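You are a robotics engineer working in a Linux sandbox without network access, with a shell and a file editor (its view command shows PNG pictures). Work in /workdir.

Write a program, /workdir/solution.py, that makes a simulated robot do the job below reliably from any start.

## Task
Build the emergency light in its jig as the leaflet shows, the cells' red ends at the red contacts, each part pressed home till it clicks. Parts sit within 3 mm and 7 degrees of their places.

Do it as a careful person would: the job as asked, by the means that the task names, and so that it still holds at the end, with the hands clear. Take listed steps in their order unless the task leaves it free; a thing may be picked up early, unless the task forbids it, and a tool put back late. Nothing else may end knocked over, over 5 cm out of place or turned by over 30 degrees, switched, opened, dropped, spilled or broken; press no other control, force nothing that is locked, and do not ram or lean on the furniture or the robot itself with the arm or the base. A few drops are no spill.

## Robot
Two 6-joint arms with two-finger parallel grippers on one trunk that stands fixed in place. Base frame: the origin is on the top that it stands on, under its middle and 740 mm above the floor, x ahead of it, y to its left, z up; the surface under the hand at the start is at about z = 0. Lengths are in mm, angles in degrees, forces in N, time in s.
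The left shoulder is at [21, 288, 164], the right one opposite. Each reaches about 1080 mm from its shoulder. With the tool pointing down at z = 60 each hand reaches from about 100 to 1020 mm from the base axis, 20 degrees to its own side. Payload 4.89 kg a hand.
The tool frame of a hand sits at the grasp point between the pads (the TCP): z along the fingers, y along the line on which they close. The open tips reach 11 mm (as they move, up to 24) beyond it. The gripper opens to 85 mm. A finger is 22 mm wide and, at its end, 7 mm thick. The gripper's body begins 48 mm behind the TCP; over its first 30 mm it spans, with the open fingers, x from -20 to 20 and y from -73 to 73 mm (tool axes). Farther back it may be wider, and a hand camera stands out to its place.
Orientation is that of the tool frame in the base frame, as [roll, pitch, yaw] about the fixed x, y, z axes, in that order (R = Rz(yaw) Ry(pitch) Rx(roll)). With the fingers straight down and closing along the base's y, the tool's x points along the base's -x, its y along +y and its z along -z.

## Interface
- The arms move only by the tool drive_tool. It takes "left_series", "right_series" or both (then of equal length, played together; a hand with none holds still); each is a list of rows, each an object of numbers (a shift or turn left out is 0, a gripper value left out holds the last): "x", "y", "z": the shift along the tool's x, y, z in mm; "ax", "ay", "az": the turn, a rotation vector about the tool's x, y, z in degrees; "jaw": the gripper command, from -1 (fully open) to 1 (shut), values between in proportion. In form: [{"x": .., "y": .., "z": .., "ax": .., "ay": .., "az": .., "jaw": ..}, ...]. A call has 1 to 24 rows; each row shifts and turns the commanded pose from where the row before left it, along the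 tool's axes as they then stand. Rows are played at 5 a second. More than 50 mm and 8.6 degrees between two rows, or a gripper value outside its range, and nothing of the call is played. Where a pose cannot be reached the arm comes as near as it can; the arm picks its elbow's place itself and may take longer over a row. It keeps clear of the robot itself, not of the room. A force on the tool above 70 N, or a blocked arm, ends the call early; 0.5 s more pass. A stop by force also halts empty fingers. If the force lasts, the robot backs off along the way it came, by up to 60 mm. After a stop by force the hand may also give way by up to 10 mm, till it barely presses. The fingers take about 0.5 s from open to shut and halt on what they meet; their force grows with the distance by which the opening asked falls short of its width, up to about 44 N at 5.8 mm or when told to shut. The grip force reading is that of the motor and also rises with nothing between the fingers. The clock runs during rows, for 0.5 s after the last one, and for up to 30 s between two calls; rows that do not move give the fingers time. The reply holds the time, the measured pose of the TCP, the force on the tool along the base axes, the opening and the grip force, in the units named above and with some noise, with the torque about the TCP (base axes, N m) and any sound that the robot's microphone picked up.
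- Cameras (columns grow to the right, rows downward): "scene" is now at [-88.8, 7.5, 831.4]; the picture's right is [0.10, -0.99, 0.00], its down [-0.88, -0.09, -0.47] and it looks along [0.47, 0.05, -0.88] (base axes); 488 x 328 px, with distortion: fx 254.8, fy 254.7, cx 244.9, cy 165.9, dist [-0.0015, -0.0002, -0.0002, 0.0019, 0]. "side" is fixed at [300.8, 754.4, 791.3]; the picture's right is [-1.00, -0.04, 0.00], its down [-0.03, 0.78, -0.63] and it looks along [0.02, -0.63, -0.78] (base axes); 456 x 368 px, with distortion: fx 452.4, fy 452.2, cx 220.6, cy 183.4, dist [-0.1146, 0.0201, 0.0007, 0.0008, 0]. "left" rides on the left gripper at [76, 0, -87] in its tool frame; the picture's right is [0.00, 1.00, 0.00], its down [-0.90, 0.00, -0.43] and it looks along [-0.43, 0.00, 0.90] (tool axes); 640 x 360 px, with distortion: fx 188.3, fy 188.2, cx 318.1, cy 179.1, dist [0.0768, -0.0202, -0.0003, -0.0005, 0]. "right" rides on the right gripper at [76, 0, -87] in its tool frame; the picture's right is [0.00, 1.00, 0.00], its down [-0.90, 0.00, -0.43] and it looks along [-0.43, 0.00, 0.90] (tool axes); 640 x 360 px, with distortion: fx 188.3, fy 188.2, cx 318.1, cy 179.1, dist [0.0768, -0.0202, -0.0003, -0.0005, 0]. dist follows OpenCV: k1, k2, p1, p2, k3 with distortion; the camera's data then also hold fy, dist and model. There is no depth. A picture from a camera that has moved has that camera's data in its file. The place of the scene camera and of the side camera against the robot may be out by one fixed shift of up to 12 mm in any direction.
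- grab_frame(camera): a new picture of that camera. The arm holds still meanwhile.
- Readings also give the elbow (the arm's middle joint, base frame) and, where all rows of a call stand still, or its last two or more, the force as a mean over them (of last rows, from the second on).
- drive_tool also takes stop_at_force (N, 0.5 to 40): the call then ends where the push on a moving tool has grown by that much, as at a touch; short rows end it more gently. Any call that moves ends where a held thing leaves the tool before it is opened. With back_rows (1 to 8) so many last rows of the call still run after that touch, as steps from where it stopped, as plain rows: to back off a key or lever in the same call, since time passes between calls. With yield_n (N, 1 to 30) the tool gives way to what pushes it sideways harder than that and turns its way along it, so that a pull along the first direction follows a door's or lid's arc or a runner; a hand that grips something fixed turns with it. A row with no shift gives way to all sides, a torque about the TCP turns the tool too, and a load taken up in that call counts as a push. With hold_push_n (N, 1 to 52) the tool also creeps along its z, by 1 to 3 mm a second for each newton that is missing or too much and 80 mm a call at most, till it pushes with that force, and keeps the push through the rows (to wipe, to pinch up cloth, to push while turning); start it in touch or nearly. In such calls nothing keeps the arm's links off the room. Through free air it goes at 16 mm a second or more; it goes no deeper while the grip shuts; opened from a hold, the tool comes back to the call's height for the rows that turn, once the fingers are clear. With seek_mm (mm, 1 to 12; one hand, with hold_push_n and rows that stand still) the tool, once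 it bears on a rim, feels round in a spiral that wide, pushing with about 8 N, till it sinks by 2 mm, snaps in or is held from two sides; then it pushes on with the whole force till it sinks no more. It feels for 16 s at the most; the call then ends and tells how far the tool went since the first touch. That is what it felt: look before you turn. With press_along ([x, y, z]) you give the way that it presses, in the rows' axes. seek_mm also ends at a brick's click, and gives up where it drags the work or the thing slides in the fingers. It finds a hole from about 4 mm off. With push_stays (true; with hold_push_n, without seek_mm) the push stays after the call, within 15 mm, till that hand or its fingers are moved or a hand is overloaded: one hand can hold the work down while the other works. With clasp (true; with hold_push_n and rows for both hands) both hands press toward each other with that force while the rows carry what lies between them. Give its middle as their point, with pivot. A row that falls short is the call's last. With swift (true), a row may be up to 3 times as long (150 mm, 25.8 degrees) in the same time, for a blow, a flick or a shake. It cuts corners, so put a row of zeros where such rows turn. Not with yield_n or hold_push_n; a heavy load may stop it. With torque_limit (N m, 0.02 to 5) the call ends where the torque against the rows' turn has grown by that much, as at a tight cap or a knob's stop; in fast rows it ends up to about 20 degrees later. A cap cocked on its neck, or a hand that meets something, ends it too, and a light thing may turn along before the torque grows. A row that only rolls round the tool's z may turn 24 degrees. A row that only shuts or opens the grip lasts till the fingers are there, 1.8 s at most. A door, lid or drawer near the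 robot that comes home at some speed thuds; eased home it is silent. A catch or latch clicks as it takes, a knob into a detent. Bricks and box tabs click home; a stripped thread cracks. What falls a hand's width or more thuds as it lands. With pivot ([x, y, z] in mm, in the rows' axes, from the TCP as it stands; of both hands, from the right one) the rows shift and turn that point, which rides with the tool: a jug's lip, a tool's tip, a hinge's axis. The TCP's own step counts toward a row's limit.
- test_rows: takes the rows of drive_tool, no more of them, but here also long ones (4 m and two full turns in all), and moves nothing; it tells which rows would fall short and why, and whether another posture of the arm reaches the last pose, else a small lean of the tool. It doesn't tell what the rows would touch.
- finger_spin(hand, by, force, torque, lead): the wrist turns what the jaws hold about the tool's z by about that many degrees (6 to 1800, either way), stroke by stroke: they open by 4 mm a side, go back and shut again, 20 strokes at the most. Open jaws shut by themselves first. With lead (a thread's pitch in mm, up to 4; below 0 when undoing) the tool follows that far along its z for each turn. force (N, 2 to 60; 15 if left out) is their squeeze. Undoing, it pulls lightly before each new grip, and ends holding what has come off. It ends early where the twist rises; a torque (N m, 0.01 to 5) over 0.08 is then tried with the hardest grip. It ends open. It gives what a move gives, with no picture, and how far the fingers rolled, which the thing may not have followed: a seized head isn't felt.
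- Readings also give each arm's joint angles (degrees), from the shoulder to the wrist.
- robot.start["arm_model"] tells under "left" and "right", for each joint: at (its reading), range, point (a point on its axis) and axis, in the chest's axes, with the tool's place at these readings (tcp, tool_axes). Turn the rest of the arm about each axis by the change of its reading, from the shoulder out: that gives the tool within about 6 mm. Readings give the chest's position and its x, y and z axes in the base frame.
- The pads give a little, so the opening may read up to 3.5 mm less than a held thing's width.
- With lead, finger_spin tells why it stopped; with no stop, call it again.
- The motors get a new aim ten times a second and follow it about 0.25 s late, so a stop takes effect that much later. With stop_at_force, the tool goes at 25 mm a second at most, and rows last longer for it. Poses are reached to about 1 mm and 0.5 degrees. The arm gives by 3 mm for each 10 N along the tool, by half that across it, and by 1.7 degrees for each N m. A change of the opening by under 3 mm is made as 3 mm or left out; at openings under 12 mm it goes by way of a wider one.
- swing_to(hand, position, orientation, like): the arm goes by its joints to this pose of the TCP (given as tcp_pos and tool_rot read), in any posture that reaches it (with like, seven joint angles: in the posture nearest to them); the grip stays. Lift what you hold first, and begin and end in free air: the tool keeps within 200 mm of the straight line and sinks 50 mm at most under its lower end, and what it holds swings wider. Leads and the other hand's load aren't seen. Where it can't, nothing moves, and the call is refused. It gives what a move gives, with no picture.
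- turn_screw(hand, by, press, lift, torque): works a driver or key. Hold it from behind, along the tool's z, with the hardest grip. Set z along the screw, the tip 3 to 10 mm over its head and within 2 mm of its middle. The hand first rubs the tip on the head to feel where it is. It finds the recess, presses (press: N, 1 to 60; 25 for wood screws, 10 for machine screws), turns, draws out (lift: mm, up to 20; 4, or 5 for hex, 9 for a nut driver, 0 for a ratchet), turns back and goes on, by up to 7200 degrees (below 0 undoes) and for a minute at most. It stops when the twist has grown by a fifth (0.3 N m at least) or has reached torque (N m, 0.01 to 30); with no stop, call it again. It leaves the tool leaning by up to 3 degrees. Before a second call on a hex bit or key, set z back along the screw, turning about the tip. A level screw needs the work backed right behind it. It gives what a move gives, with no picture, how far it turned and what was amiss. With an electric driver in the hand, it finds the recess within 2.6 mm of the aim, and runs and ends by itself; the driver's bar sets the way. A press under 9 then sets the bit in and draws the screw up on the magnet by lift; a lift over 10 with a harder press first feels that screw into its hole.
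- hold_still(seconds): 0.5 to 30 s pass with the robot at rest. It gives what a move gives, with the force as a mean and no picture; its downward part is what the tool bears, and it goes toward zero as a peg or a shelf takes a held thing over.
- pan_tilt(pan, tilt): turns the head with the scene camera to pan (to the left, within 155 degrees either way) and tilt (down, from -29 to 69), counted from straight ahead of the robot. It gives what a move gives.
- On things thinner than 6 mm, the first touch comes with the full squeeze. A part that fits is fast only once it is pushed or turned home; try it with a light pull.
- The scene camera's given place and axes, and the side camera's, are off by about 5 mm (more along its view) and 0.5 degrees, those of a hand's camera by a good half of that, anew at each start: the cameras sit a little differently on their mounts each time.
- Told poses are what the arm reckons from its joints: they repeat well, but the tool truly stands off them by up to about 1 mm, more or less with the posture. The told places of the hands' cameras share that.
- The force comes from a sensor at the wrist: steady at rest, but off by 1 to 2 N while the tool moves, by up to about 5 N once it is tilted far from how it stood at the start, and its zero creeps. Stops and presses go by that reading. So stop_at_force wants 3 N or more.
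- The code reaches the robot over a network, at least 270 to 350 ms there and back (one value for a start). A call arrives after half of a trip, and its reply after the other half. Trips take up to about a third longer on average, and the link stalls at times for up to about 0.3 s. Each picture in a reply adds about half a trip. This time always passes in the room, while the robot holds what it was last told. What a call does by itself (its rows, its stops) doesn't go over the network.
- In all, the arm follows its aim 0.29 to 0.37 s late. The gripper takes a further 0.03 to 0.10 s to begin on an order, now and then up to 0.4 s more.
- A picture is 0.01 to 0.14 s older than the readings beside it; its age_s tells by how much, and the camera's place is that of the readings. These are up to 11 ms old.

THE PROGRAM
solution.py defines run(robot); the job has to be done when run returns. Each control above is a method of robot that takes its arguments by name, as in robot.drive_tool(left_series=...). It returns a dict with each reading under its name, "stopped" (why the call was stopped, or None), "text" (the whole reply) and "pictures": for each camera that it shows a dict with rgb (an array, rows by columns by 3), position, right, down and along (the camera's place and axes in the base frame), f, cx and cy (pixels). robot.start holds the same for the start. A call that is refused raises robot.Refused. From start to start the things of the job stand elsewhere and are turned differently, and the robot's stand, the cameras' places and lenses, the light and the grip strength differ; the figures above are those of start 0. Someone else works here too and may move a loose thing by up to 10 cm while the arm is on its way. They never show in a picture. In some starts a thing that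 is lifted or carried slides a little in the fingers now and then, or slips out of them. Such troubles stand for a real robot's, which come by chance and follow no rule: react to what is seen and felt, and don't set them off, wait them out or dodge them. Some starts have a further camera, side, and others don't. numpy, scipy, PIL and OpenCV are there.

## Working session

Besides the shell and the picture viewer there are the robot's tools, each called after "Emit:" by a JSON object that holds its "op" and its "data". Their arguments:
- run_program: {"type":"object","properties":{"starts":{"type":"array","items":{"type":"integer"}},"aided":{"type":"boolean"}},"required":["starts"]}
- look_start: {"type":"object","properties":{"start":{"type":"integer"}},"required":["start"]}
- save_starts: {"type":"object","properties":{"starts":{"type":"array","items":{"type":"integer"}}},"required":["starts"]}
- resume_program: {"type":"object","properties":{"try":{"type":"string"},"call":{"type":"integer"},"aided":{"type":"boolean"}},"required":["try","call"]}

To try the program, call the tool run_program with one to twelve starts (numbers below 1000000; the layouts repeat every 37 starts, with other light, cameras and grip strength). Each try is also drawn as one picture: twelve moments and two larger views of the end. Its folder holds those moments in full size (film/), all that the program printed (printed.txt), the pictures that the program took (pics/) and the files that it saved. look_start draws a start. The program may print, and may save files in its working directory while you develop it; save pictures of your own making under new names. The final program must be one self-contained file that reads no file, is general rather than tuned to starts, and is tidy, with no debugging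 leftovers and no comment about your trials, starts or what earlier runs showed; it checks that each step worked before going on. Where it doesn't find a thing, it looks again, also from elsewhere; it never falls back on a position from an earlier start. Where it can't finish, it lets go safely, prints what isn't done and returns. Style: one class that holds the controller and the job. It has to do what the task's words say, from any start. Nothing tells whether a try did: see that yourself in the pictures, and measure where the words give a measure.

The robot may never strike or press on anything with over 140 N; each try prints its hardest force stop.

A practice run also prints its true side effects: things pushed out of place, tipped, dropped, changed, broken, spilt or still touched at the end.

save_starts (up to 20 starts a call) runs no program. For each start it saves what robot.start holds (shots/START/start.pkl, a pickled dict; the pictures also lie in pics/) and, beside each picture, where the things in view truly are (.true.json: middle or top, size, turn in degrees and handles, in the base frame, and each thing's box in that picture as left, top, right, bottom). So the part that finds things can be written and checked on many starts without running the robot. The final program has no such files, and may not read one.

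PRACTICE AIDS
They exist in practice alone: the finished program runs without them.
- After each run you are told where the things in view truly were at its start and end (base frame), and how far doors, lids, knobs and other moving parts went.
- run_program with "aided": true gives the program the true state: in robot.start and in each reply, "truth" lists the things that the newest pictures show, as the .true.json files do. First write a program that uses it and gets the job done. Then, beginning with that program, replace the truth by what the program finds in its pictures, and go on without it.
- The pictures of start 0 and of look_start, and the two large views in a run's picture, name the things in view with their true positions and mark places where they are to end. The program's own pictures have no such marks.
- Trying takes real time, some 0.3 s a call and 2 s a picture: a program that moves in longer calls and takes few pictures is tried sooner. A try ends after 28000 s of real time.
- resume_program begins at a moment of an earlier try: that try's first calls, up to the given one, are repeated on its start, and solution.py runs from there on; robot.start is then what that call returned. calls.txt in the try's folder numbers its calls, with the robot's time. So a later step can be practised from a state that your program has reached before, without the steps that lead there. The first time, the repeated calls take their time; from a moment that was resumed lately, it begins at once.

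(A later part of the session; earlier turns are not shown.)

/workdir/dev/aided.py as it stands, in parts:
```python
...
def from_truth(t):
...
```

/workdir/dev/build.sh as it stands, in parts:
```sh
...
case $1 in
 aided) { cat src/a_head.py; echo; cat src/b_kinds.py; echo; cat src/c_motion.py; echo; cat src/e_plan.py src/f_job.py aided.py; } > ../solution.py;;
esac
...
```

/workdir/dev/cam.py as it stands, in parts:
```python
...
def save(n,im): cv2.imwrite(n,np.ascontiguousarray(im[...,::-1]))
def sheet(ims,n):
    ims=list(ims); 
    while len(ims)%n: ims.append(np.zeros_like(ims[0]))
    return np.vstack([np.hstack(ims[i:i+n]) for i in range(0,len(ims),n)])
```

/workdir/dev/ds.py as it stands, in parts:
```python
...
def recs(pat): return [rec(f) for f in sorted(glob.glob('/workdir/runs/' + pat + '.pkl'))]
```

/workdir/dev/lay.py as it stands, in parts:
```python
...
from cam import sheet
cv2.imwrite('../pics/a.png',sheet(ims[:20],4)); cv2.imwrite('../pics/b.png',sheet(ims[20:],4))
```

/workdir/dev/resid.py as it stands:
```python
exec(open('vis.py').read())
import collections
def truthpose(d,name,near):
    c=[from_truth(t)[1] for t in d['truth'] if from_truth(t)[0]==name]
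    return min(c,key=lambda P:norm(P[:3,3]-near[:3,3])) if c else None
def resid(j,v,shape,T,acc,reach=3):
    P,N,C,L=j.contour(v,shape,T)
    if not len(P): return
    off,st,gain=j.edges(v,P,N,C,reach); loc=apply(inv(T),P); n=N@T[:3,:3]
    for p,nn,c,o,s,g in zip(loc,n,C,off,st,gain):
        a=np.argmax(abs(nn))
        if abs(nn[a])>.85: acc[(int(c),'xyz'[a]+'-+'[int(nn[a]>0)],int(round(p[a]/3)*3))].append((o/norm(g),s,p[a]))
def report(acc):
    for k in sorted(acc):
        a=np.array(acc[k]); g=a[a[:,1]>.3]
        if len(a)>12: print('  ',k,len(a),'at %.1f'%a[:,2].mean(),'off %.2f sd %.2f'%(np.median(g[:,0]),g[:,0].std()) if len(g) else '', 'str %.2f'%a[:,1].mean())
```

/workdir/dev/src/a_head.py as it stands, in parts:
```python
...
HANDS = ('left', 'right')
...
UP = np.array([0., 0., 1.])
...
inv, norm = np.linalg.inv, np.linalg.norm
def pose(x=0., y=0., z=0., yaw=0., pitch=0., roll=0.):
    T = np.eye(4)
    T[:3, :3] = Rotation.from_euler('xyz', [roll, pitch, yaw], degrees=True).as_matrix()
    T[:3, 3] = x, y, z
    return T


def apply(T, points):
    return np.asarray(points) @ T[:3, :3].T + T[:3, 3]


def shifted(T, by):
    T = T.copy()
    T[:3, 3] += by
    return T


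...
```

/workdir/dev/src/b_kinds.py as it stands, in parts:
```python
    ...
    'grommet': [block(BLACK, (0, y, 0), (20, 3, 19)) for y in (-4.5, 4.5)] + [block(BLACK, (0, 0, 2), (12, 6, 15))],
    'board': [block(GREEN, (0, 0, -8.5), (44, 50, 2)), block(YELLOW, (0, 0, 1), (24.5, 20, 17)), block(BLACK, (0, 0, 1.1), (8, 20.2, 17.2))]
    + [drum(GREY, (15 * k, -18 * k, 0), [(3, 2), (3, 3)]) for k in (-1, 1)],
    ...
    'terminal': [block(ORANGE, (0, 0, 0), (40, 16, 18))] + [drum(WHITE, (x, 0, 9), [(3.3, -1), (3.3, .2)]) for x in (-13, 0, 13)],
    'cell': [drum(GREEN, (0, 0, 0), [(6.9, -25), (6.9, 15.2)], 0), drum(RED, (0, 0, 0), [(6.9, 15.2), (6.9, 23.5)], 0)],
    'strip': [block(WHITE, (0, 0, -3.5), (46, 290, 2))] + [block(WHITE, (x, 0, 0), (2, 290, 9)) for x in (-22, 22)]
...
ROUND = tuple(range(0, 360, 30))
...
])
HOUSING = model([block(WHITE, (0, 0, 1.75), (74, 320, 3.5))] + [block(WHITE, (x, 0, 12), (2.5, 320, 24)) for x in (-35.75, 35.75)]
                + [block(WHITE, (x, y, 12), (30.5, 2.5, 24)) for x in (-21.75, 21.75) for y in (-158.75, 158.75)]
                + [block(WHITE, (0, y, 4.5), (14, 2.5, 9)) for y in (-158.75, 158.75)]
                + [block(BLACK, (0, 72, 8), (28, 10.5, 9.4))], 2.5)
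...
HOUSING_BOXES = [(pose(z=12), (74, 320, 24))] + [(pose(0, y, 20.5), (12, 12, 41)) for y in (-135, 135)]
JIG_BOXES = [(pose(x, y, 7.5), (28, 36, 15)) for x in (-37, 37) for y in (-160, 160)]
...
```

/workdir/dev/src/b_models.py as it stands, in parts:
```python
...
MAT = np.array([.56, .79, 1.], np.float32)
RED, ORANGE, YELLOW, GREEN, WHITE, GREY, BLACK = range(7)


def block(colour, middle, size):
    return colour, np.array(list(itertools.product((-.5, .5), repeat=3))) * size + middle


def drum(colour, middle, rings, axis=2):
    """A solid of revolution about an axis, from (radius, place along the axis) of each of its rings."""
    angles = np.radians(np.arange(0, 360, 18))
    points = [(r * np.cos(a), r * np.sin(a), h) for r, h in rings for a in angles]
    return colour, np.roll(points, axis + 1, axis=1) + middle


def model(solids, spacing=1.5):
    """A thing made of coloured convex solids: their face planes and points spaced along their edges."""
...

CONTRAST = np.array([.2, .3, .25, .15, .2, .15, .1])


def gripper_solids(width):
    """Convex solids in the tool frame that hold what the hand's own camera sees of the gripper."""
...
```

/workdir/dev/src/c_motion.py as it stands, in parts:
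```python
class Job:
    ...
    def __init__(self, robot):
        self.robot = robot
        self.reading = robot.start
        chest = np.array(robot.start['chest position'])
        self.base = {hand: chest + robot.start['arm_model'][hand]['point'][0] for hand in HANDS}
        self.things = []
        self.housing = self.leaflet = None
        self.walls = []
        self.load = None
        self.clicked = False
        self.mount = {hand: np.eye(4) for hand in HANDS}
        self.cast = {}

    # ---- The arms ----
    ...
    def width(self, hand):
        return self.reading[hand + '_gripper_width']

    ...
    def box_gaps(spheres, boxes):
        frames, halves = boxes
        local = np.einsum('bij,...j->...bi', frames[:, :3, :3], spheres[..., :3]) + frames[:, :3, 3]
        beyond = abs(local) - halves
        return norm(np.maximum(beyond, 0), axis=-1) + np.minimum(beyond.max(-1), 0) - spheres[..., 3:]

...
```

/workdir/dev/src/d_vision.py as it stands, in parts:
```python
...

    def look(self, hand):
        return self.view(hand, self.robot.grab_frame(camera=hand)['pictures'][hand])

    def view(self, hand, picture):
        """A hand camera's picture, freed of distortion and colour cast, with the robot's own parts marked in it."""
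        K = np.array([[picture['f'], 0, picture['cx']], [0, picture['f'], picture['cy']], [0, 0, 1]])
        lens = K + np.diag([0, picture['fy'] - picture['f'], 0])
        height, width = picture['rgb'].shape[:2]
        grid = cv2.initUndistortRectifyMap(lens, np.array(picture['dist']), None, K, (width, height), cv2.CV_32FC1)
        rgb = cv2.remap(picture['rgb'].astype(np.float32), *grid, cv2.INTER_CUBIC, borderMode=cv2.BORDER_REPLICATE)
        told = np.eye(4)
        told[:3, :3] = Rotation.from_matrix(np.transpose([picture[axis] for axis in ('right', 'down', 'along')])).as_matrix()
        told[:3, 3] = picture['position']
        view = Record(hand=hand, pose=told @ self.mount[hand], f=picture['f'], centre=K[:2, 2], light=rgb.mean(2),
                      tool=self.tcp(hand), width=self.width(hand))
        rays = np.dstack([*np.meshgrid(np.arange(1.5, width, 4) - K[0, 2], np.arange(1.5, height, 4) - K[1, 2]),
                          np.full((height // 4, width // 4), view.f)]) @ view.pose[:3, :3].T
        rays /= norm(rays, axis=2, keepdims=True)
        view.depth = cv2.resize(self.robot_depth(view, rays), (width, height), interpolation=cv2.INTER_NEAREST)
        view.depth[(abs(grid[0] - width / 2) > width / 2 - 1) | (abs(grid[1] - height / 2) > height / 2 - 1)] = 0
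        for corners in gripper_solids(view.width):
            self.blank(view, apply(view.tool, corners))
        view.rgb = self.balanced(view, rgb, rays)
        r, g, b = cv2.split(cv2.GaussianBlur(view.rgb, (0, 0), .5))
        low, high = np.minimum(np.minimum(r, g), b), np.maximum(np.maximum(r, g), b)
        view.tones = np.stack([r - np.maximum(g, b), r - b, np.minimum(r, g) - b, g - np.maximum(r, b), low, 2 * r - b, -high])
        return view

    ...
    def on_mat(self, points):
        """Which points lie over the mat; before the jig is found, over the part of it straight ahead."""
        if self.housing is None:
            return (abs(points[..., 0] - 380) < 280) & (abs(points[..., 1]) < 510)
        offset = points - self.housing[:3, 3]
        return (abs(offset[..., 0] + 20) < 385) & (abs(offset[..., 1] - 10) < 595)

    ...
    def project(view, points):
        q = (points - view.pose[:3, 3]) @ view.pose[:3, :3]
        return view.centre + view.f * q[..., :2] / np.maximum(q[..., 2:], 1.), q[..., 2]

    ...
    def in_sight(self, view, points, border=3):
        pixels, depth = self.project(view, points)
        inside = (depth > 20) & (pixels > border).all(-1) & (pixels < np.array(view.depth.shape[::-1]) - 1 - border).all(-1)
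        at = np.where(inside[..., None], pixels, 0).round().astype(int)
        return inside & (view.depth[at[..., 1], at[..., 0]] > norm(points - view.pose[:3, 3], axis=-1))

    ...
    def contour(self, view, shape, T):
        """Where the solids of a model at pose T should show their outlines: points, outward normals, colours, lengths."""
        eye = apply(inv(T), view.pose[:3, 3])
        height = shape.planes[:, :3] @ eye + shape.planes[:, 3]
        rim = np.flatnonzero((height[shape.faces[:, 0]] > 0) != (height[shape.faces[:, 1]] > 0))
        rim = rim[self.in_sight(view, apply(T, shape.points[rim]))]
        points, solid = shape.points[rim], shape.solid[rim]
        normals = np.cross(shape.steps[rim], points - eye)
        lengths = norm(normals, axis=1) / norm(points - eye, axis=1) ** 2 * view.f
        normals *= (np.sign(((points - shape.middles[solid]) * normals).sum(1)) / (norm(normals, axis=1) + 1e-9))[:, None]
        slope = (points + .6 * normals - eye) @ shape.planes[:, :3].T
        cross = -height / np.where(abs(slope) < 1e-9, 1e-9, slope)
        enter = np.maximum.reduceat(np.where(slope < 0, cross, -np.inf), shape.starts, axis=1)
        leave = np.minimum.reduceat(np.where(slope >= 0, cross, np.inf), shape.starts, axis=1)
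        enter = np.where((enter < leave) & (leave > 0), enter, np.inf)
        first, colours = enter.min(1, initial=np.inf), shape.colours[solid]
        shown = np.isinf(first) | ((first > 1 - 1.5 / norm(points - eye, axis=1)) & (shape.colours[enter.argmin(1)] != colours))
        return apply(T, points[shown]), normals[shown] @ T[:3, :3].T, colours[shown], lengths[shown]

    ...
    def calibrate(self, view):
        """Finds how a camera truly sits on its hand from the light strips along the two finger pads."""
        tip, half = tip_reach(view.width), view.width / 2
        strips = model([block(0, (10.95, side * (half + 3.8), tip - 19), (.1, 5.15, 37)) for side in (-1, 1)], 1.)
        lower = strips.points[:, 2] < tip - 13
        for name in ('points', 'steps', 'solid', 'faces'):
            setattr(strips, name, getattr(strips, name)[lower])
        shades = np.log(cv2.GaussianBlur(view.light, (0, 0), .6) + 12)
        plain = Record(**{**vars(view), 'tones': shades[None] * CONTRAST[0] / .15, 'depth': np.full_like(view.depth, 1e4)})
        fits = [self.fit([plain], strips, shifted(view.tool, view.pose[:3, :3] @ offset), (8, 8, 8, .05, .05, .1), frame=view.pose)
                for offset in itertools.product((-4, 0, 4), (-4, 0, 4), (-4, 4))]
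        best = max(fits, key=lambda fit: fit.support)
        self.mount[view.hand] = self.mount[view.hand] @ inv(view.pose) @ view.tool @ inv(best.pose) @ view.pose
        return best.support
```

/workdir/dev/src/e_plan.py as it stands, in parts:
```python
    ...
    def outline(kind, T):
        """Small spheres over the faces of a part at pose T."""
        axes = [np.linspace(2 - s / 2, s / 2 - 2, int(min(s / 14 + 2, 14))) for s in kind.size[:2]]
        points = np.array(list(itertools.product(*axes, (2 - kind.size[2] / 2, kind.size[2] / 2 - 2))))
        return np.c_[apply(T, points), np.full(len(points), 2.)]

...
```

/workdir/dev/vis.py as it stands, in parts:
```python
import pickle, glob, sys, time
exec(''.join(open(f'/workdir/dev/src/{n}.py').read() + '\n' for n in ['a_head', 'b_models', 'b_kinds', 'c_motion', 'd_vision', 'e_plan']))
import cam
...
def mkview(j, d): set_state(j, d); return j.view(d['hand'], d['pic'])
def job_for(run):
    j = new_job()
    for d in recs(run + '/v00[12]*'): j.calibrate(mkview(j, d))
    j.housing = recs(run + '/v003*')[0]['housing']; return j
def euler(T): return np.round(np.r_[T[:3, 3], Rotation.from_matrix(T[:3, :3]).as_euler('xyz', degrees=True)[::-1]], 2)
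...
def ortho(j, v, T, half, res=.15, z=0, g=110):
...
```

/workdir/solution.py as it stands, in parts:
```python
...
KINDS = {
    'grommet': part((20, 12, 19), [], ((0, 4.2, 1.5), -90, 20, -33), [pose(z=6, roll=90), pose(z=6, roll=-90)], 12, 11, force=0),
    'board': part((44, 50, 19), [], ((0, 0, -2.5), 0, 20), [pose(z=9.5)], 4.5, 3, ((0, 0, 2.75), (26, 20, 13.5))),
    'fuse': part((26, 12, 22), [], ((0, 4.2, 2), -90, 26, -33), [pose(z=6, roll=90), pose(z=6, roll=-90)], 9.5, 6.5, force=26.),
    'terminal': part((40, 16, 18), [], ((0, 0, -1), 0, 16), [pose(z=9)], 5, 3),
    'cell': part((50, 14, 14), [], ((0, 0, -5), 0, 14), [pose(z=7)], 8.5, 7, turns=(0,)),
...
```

View /workdir/pics/a.png

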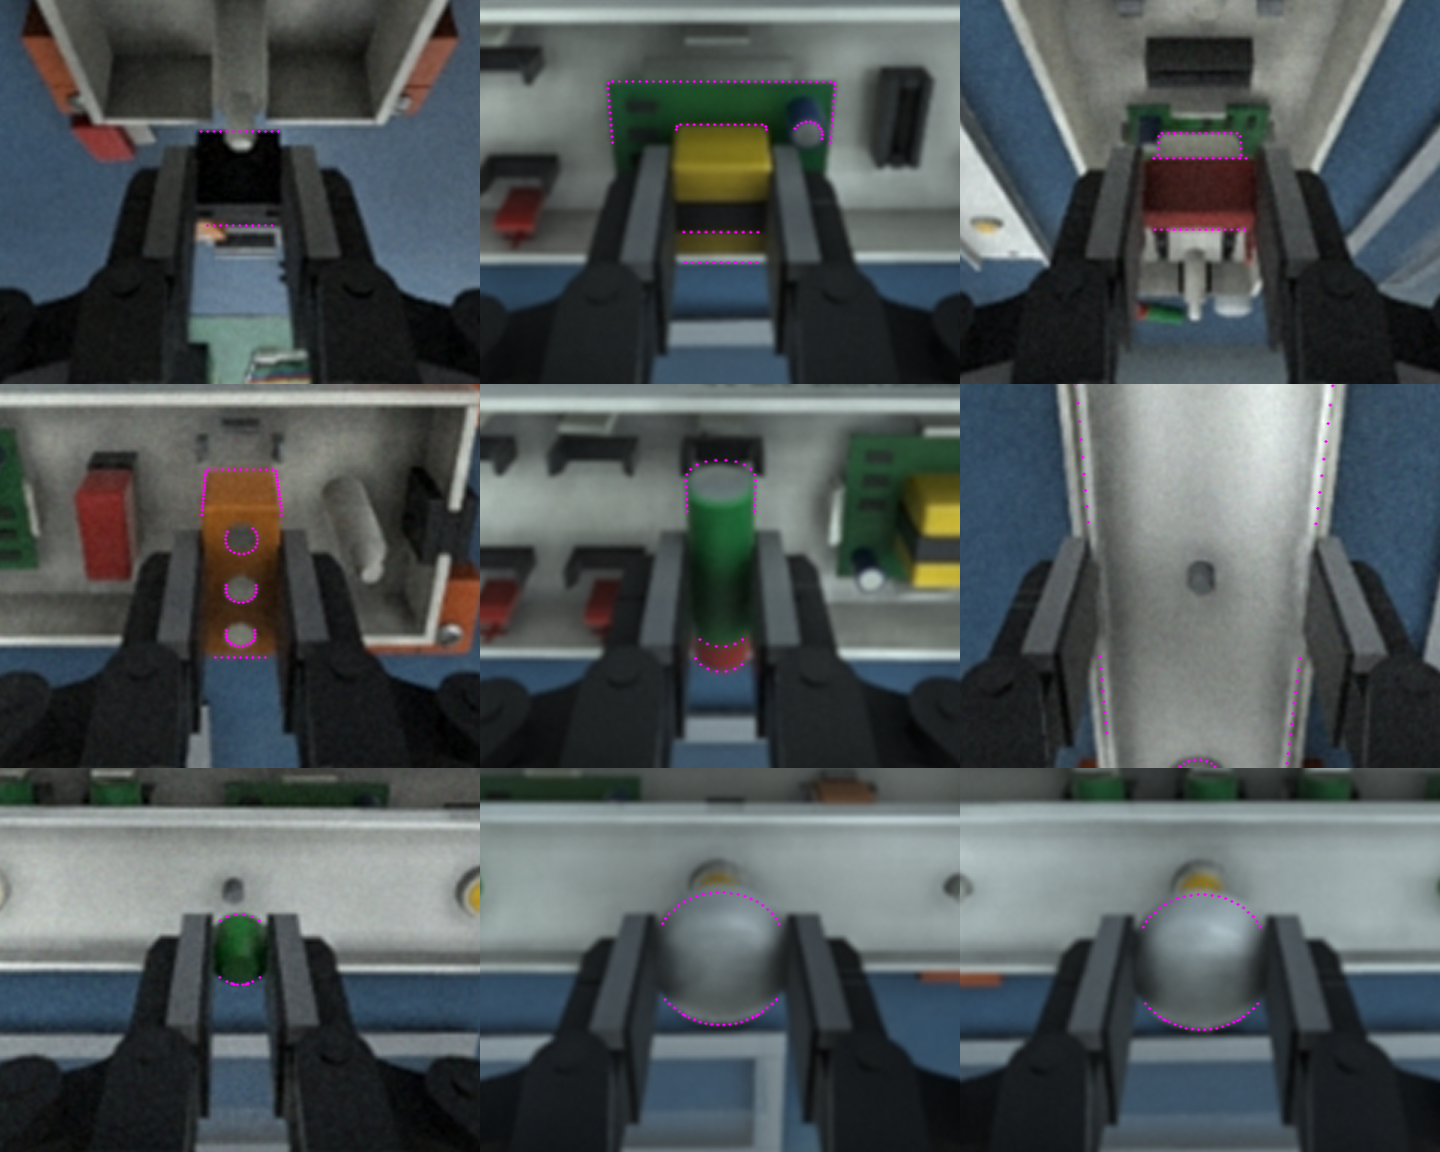

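```bash
cd /workdir/dev; export OMP_NUM_THREADS=1
cat > /tmp/x.py <<'E'
exec(open('resid.py').read())
ims=[]
for run in ['018_start0','018_start6','018_start25']:
  j=job_for(run)
  for d in recs(run+'/v*inspect_grommet')[:4]+recs(run+'/v*standoff_grommet')[:4]:
    v=mkview(j,d); T=truthpose(d,'grommet',d['thing'][1]); 
    T=j.fit([v],KINDS['grommet'].shape,T,(3,3,.01,.01,.01,8)).pose
    F=T@pose(roll=-90) if (T@pose(roll=-90))[2,2]>0 else T@pose(roll=90)
    im=ortho(j,v,F,(16,16),.16,6,g=330); cv2.putText(im,d['file'][-25:-12],(2,22),0,.4,(255,255,0)); ims.append(im)
cam.save('../pics/a.png', cam.sheet(ims,7))
E
python3 - < /tmp/x.py
```

```text
(no output)
```

View /workdir/pics/a.png

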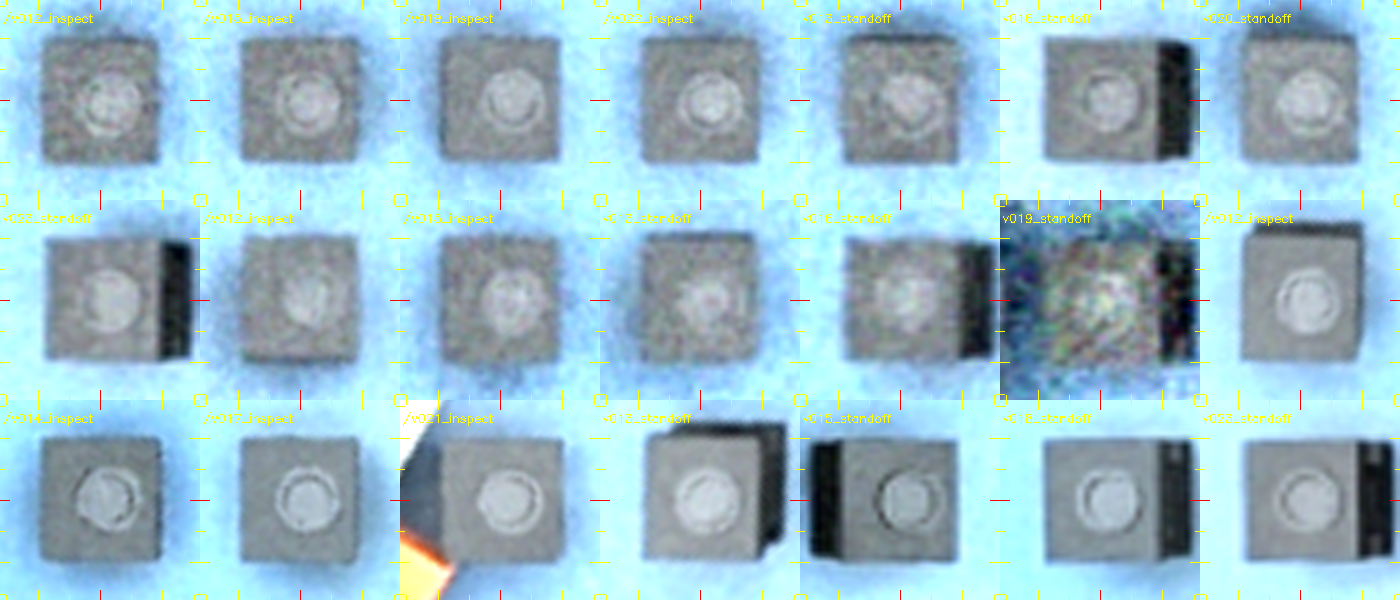

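```bash
cd /workdir/dev; export OMP_NUM_THREADS=1
python3 - <<'E'
s=open('src/b_models.py').read()
s=s.replace('''RED, ORANGE, YELLOW, GREEN, WHITE, GREY, BLACK = range(7)
''','''RED, ORANGE, YELLOW, GREEN, DARK_GREEN, WHITE, GREY, BLACK = range(8)
PALETTE = np.array([(1.38, .58, .57), (1.68, 1.14, .66), (1.63, 1.48, .62), (.58, 1.3, .8), (.39, .6, .45), (1.65, 1.75, 1.8),
                    (1.1, 1.2, 1.27), (.49, .53, .56)], np.float32)
CONTRAST = np.array([.2, .3, .25, .15, .15, .2, .15, .1])
''')
s=s.replace('''CONTRAST = np.array([.2, .3, .25, .15, .2, .15, .1])


''','''def pierce(shape, eye, points):
    """For rays from the eye through points, where they enter each solid of a model: 1 at the point, infinite if they miss."""
    height = shape.planes[:, :3] @ eye + shape.planes[:, 3]
    slope = (points - eye) @ shape.planes[:, :3].T
    cross = -height / np.where(abs(slope) < 1e-9, 1e-9, slope)
    enter = np.maximum.reduceat(np.where(slope <= -1e-9, cross, -np.inf), shape.starts, axis=-1)
    leave = np.minimum.reduceat(np.where(slope > -1e-9, cross, np.inf), shape.starts, axis=-1)
    return np.where((enter < leave) & (leave > 0), enter, np.inf)


''')
s=s.replace('''def drum(colour''','''def placed(T, solids):
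    return [(colour, apply(T, corners)) for colour, corners in solids]


def drum(colour''')
open('src/b_models.py','w').write(s)

s=open('src/b_kinds.py').read()
s=s.replace("[block(GREEN, (0, 0, -8.5), (44, 50, 2))","[block(DARK_GREEN, (0, 0, -8.5), (44, 50, 2))")
s=s.replace("'cell': [drum(GREEN, (0, 0, 0), [(6.9, -25), (6.9, 15.2)], 0), drum(RED, (0, 0, 0), [(6.9, 15.2), (6.9, 23.5)], 0)],",
 "'cell': [drum(GREEN, (0, 0, 0), [(6.9, -25), (6.9, 15.2)], 0), drum(RED, (0, 0, 0), [(6.9, 15.2), (6.9, 23.5)], 0),\n             drum(GREY, (0, 0, 0), [(5.8, -25.2), (5.8, -24)], 0)],")
old=s[s.index("HOUSING = model"):s.index("STEPS = ")]
new='''HOUSING = ([block(WHITE, (0, 0, 1.75), (74, 320, 3.5)), block(BLACK, (0, 72, 8), (28, 10.5, 9.4))]
           + [block(WHITE, (x, 0, 12), (2.5, 320, 24)) for x in (-35.75, 35.75)]
           + [block(WHITE, (x, y, 12), (30.5, 2.5, 24)) for x in (-21.75, 21.75) for y in (-158.75, 158.75)]
           + [block(WHITE, (0, y, 4.5), (14, 2.5, 9)) for y in (-158.75, 158.75)]
           + [block(BLACK, (x, y, 6), (5, 20, 5)) for x in (-17, 17) for y in (-35, -67, -99)]
           + [block(RED, (27.2, y, 13), (2, 10, 12)) for y in (-35, -67, -99)])
SHELL = model([block(WHITE, (0, 0, 12), (74, 320, 24))], 20.)
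LEAFLET = model([(WHITE, np.array([(x, y, z) for y in (-210., 210.) for x, z in ((-96, 0), (96, 265), (96, 262), (-93, 0))]))], 5.)
'''
s=s.replace(old,new)
open('src/b_kinds.py','w').write(s)

s=open('src/d_vision.py').read()
s=s.replace('''        view.tones = np.stack([r - np.maximum(g, b), r - b, np.minimum(r, g) - b, g - np.maximum(r, b), low, 2 * r - b, -high])
''','''        green = g - np.maximum(r, b)
        view.tones = np.stack([r - np.maximum(g, b), r - b, np.minimum(r, g) - b, green, green, low, 2 * r - b, -high])
''')
old=s[s.index("        slope = (points + .6"):s.index("        first, colours = enter.min")]
s=s.replace(old,"        enter = pierce(shape, eye, points + .6 * normals)\n")
s=s.replace('''    def look(self, hand):
        return self.view(hand, self.robot.grab_frame(camera=hand)['pictures'][hand])
''','''    def look(self, hand):
        """Takes a picture with a hand's camera. The first ones with wide open fingers also serve to calibrate it."""
        picture = self.robot.grab_frame(camera=hand)['pictures'][hand]
        if self.width(hand) > 80 and self.calibrations[hand] < 5:
            self.calibrate(self.view(hand, picture))
        return self.view(hand, picture)
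''')
old=s[s.index("        self.mount[view.hand] = self.mount"):]
s=s.replace(old,'''        if best.support > .6:
            self.calibrations[view.hand] += 1
            shift = (inv(view.pose) @ view.tool @ inv(best.pose) @ view.pose)[:3, 3]
            self.mount[view.hand] = shifted(self.mount[view.hand], shift / self.calibrations[view.hand])

''')
open('src/d_vision.py','w').write(s)
s=open('src/c_motion.py').read()
s=s.replace("        self.cast = {}\n","        self.calibrations = dict.fromkeys(HANDS, 0)\n        self.cast = {}\n")
open('src/c_motion.py','w').write(s)
E
cat > src/d_find.py <<'E'
    # ---- Finding things ----

    def sharpness(self, view, points):
        """How well a picture shows points on the bench: pixels per mm, less at a slant, 0 where they are hidden."""
        eye = view.pose[:3, 3]
        shown = self.in_sight(view, points)
        for T, screen in ((self.housing, SHELL), (self.leaflet, LEAFLET)):
            if T is not None:
                shown[shown] = pierce(screen, apply(inv(T), eye), apply(inv(T), points[shown]))[:, 0] > 1
        return shown * view.f / np.maximum(self.project(view, points)[1], 20) * (eye[2] - points[..., 2]) / norm(points - eye, axis=-1)

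    def chart(self, views, middle, half, step, height=10.):
        """The bench from above, from the best view of each place: how like each colour it looks there."""
        axes = [m + np.arange(-h, h + step / 2, step) for m, h in zip(middle, half)]
        places = np.dstack(np.meshgrid(*axes, [height], indexing='ij'))
        total, weight = 1e-12 * MAT, 1e-12
        for view in views:
            share = self.sharpness(view, places)[..., None] ** 6
            total = total + share * cv2.remap(view.rgb, self.project(view, places)[0].astype(np.float32), None, cv2.INTER_LINEAR)
            weight = weight + share

        def shade(rgb):
            logs = np.log(np.maximum(rgb, 0) + .1).astype(np.float32)
            return logs - .55 * logs.mean(-1, keepdims=True)

        likeness = 1 - norm(shade(total / weight)[..., None, :] - shade(PALETTE), axis=-1) / norm(shade(MAT) - shade(PALETTE), axis=1)
        likeness = np.where(weight > 1e-9, np.maximum(likeness, 0), np.float32(.25)) * self.on_mat(places)[..., None]
        return Record(views=views, places=places, step=step, likeness=likeness)

    @staticmethod
    def claim(chart, T, size, margin=2.):
        """Takes the ground under a box out of a chart."""
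        corners = apply(T, block(0, (0, 0, 0), np.add(size, 2 * margin))[1])[:, :2]
        cells = ((corners - chart.places[0, 0, :2]) / chart.step).round().astype(np.int32)[:, ::-1]
        mask = cv2.fillConvexPoly(np.zeros(chart.places.shape[:2], np.uint8), cv2.convexHull(cells), 1)
        chart.likeness[mask > 0] = 0

    @staticmethod
    def stencil(shape, rest, step):
        """Weights for each colour that reward the top view of a model and mark down its main colour round it."""
        radius = int(norm(apply(rest, shape.points)[:, :2], axis=1).max() / step) + 4
        ticks = np.arange(-2 * radius, 2 * radius + 1) * step / 2
        ground = np.dstack(np.meshgrid(ticks, ticks, [0.], indexing='ij'))
        enter = np.array([pierce(shape, apply(inv(rest), UP * 1e5), apply(inv(rest), row)) for row in ground])
        covered, low = np.isfinite(enter.min(2)), np.isfinite(enter.min(2)) & (enter.min(2) > 1 - 45 / 1e5)
        colours = shape.colours[enter.argmin(2)]
        masks = {colour: low & (colours == colour) for colour in np.unique(colours[low])}
        shares = {colour: np.sqrt(mask.sum()) for colour, mask in masks.items()}
        weights = {colour: masks[colour] / (share * sum(shares.values())) for colour, share in shares.items()}
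        gap = cv2.distanceTransform(np.uint8(~low), cv2.DIST_L2, 3)
        ring = ~covered & (gap > 1) & (gap < 6)
        main = max(shares, key=shares.get)
        weights[main] = weights[main] - .8 * ring / ring.sum()
        return radius, {colour: cv2.blur(np.float32(4 * w), (2, 2)) for colour, w in weights.items()}

    def matches(self, chart, shape, rest, span, count):
        """The poses at which a model that lies as `rest` says agrees best with a chart, and their scores."""
        length = 2 * norm(apply(rest, shape.points)[:, :2], axis=1).max()
        every = int(length / chart.step / 50) + 1
        step, places = chart.step * every, chart.places[every // 2::every, every // 2::every]
        radius, weights = self.stencil(shape, rest, step)
        maps = {c: cv2.blur(np.float32(chart.likeness[..., c]), (every, every))[every // 2::every, every // 2::every] for c in weights}
        yaws = np.linspace(0, span, int(np.radians(span) * length / step / 3) + 1, endpoint=False)
        scores = np.zeros((len(yaws), *places.shape[:2]), np.float32)
        for score, yaw in zip(scores, yaws):
            turn = cv2.getRotationMatrix2D((2 * radius, 2 * radius), yaw, .5) - [[0, 0, radius], [0, 0, radius]]
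            for colour, weight in weights.items():
                score += cv2.filter2D(maps[colour], -1, cv2.warpAffine(weight, turn, (2 * radius + 1,) * 2), borderType=cv2.BORDER_CONSTANT)
        for _ in range(count):
            k, i, j = np.unravel_index(scores.argmax(), scores.shape)
            if scores[k, i, j] < .15:
                return
            yield float(scores[k, i, j]), pose(*places[i, j, :2], 0, yaws[k]) @ rest
            alike = abs((yaws - yaws[k] + span / 2) % max(span, 1) - span / 2) < 50
            scores[alike[:, None, None] & (norm(places - places[i, j], axis=2) < max(length / 3, 2.5 * step))] = 0

    def finds(self, chart, shape, rests, span, count):
        """Fits of a model to the pictures of a chart, begun at its best matches there; the most convincing first."""
        fits = []
        for score, T in itertools.chain(*(self.matches(chart, shape, rest, span, count) for rest in rests)):
            probes = apply(T, shape.points[::len(shape.points) // 12]) * (1, 1, 0) + UP * 26
            worth = [np.median(self.sharpness(view, probes)) for view in chart.views]
            views = [chart.views[i] for i in np.argsort(worth)[-3:] if worth[i] > .65 * max(worth)]
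            fit = self.fit(views, shape, T, (6, 6, .01, .01, .01, 10 if span else .01), (4, 3, 2, 1.5))
            fit.score = score
            fits.append(fit)
        return sorted((fit for fit in fits if fit.support > .35 and fit.score + fit.support > .75), key=lambda fit: -fit.score - fit.support)

    def pick_out(self, chart, name, count):
        """Finds up to so many loose things of a kind in a chart, and takes them out of it."""
        kind, poses = KINDS[name], []
        span = 0 if kind.turns == ROUND else 180 if len(kind.turns) * len(kind.rests) == 2 else 360
        for fit in self.finds(chart, kind.shape, kind.rests[:1], span, 3 * count + 2):
            spots = self.outline(kind, fit.pose)
            if len(poses) < count and all(self.box_gaps(spots, (inv([T]), kind.size / 2)).min() > -3 for T in poses):
                poses.append(fit.pose)
                self.claim(chart, fit.pose, kind.size)
        return poses

    def bench_chart(self, views, step=2.5):
        middle, half = ((380, 0), (280, 510)) if self.housing is None else (self.housing[:2, 3] + (-20, 10), (385, 595))
        return self.cleared(self.chart(views, middle, half, step))

    def cleared(self, chart):
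        """A chart without the ground that the jig and the leaflet take up."""
        for T, boxes in ((self.housing, JIG_BOXES + HOUSING_BOXES), (self.leaflet, [(pose(), (192, 420, 1))])):
            for box, size in boxes if T is not None else ():
                self.claim(chart, T @ box, size)
        return chart
E
sed -i "s/'d_vision', 'e_plan'/'d_vision', 'd_find', 'e_plan'/" vis.py
cat > /tmp/x.py <<'E'
exec(open('resid.py').read())
for run in ['018_start0','018_start6','018_start25']:
    j=job_for(run); H=j.housing; ds=recs(run+'/v00*'); views=[mkview(j,d) for d in ds]; j.housing=None
    truth={}
    for d in ds:
        for t in d['truth']: truth[t['name']+str(np.round(np.array(t['centre'][:2])/8))]=from_truth(t)
    def err(name,T):
        c=[P for n,P in truth.values() if n==name]
        if not c: return 'no truth'
        P=min(c,key=lambda P:norm(P[:3,3]-T[:3,3])); return np.round(T[:2,3]-P[:2,3],1), round(float(np.degrees(Rotation.from_matrix(T[:3,:3]@P[:3,:3].T).as_rotvec()[2])),1)
    t0=time.time(); ch=j.bench_chart(views[:2]); 
    for f in j.finds(ch,model(HOUSING,2.5),[pose()],360,4): print('housing',round(f.score,2),round(f.support,2),err('housing',f.pose),euler(f.pose)[:4])
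    j.housing=H; ch=j.bench_chart(views[:2])
    for f in j.finds(ch,LEAFLET,[pose()],360,4): print('leaflet',round(f.score,2),round(f.support,2),err('leaflet',f.pose),euler(f.pose)[:4])
    j.leaflet=[P for n,P in truth.values() if n=='leaflet'][0]
    print(time.time()-t0); t0=time.time()
    ch=j.bench_chart(views); print('chart',time.time()-t0)
    if run=='018_start0': cam.save('../pics/a.png',cam.sheet([np.uint8(np.dstack([ch.likeness[::-1,::-1,c]]*3)*255) for c in range(8)],3))
    old=j.finds
    def finds(*a):
        r=old(*a); print('    ',[(round(f.score,2),round(float(f.support),2)) for f in r]); return r
    j.finds=finds
    for name,k in KINDS.items():
        t0=time.time(); print(name,[err(name,T) for T in j.pick_out(ch,name,k.count)],round(time.time()-t0,2))
E
python3 - < /tmp/x.py 2>&1 | sed 's/array//g'
```

```text
housing 0.51 0.73 (([-1.4, -0.5]), 0.2) [3.4855e+02 1.9510e+01 0.0000e+00 2.0000e-01]
housing 0.45 0.53 (([-1.9, -0.3]), -180.0) [ 348.14   19.72    0.   -179.95]
housing 0.4 0.4 (([-117.6,  -30.8]), -3.3) [232.35 -10.79   0.    -3.26]
leaflet 0.7 0.56 (([-0.5,  2.7]), -0.1) [ 6.4046e+02  1.0740e+01  0.0000e+00 -1.4000e-01]
leaflet 0.58 0.47 (([-464.2,   44.3]), 176.7) [176.84  52.26   0.   176.74]
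0.5119037628173828
chart 0.2695789337158203
     [(0.71, 0.81)]
strip [(([-0.5, -1.3]), 179.7)] 0.13
     [(0.55, 0.77), (0.31, 0.53), (0.3, 0.47)]
cover [(([ 0.3, -0.8]), 0.4)] 0.08
     [(0.2, 0.75)]
board [(([-0.6,  0.7]), -0.2)] 0.62
     [(0.62, 0.81), (0.61, 0.81), (0.57, 0.82), (0.39, 0.71), (0.4, 0.66), (0.37, 0.65)]
cell [(([ 0.6, -0.9]), -0.5), (([ 2.6, -0.1]), 0.0), (([2. , 1.3]), -0.0)] 0.59
     [(0.62, 0.8), (0.33, 0.52)]
terminal [(([-0.4, -0.5]), 179.8)] 0.24
     [(0.73, 0.79), (0.42, 0.57)]
fuse [(([ 0.1, -0.4]), -0.3)] 0.34
     [(0.75, 0.99), (0.74, 0.85), (0.37, 0.85), (0.34, 0.85)]
dome [(([ 0. , -0.4]), 43.0), (([ 0.7, -0.7]), -20.0)] 0.05
     [(0.43, 0.75), (0.32, 0.44)]
rest [(([ 0.8, -1.3]), 180.0)] 0.08
     [(0.51, 0.96)]
stand [(([-1. ,  0.5]), 0.3)] 0.18
     [(0.52, 0.91), (0.5, 0.91), (0.53, 0.82), (0.53, 0.78), (0.37, 0.89), (0.36, 0.88), (0.38, 0.84), (0.38, 0.81)]
grommet [(([-0.7,  0.2]), -0.3), (([-0.5, -0.7]), -0.9)] 0.2
     [(0.47, 0.75), (0.21, 0.75), (0.2, 0.76)]
cap [(([-0.3, -0.1]), -143.0)] 0.03
housing 0.52 0.69 (([-0.5, -0.5]), 0.2) [ 2.9952e+02 -3.0510e+01  0.0000e+00  2.1000e-01]
housing 0.43 0.53 (([-0.4,  3. ]), -179.7) [ 299.62  -27.02    0.   -179.71]
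housing 0.3 0.48 (([215. , -40.3]), -179.5) [ 515.02  -70.35   -0.   -179.47]
leaflet 0.66 0.54 (([0.7, 3.3]), 0.5) [ 5.7372e+02 -1.8700e+01 -0.0000e+00  5.1000e-01]
0.5109126567840576
chart 0.2565455436706543
     [(0.76, 0.64), (0.43, 0.36)]
strip [(([-1. , -2.1]), 180.0)] 0.12
     [(0.51, 0.77), (0.28, 0.5)]
cover [(([-0.9, -1.7]), -0.2)] 0.09
     [(0.26, 0.77)]
board [(([-1.6,  0. ]), 179.8)] 0.63
     [(0.66, 0.82), (0.61, 0.75), (0.63, 0.54), (0.44, 0.67), (0.4, 0.55), (0.43, 0.42)]
cell [(([0.9, 0.5]), 0.1), (([0.3, 0.2]), -0.3), (([0.3, 0.1]), 0.3)] 0.57
     [(0.46, 0.73)]
terminal [(([-0.1, -0. ]), 179.6)] 0.24
     [(0.68, 0.76), (0.43, 0.5)]
fuse [(([-0.3, -1.2]), -0.4)] 0.34
     [(0.8, 0.93), (0.79, 0.72), (0.37, 0.96), (0.33, 0.72)]
dome [(([ 1.1, -1. ]), 103.0), (([ 0.2, -0.8]), 48.0)] 0.06
     [(0.62, 0.72)]
rest [(([ 0.8, -0.1]), -179.8)] 0.09
     [(0.52, 0.76)]
stand [(([-0.2, -1.3]), -0.4)] 0.18
     [(0.44, 0.95), (0.44, 0.95), (0.45, 0.86), (0.46, 0.85), (0.36, 0.71)]
grommet [(([ 0.3, -0.8]), 179.5), (([-0.9, -2.1]), 87.0)] 0.19
     [(0.47, 0.87), (0.23, 0.87), (0.15, 0.88), (0.16, 0.87)]
cap [(([-0.5,  0.6]), 15.0)] 0.03
housing 0.53 0.76 (([0.3, 1.6]), -0.3) [ 3.5031e+02  2.1630e+01  0.0000e+00 -2.9000e-01]
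housing 0.44 0.56 (([0.2, 2. ]), 179.7) [350.24  22.04   0.   179.69]
leaflet 0.76 0.54 (([1.9, 1.4]), -0.2) [642.89  23.43   0.     1.84]
leaflet 0.59 0.48 (([-502.7,   28.8]), 174.0) [138.26  50.8    0.   175.99]
0.5263972282409668
chart 0.2710714340209961
     [(0.77, 0.7), (0.45, 0.43), (0.44, 0.38)]
strip [(([ 0.9, -0.9]), 180.0)] 0.13
     [(0.53, 0.74)]
cover [(([ 0.6, -1.5]), 0.0)] 0.09
     [(0.37, 0.77)]
board [(([1.6, 1. ]), -180.0)] 0.64
     [(0.63, 0.7), (0.59, 0.63), (0.65, 0.53), (0.42, 0.5), (0.37, 0.52), (0.44, 0.42)]
cell [(([ 0.2, -0.2]), 0.4), (([ 0.9, -1.3]), -0.2), (([0.4, 0.4]), -0.7)] 0.6
     [(0.58, 0.97), (0.38, 0.56)]
terminal [(([1.3, 0.6]), 179.2)] 0.25
     [(0.59, 0.81), (0.4, 0.5)]
fuse [(([1.4, 1.4]), 0.3)] 0.35
     [(0.8, 0.99), (0.79, 0.89), (0.38, 0.99), (0.35, 0.99)]
dome [(([ 0.4, -0.1]), 3.0), (([ 0.5, -0.2]), -168.0)] 0.05
     [(0.77, 0.96), (0.45, 0.52), (0.41, 0.36)]
rest [(([-0.4,  0.4]), -0.4)] 0.09
     [(0.5, 0.96)]
stand [(([1.2, 1.2]), -0.1)] 0.18
     [(0.47, 0.77), (0.41, 0.82), (0.48, 0.75), (0.4, 0.8), (0.46, 0.7), (0.46, 0.69), (0.38, 0.75), (0.38, 0.73)]
grommet [(([0.3, 0.1]), -0.6), (([ 1.2, -0.6]), 0.7)] 0.21
     [(0.54, 0.65), (0.25, 0.64), (0.16, 0.64)]
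cap [(([0.6, 0.8]), -29.0)] 0.04
```

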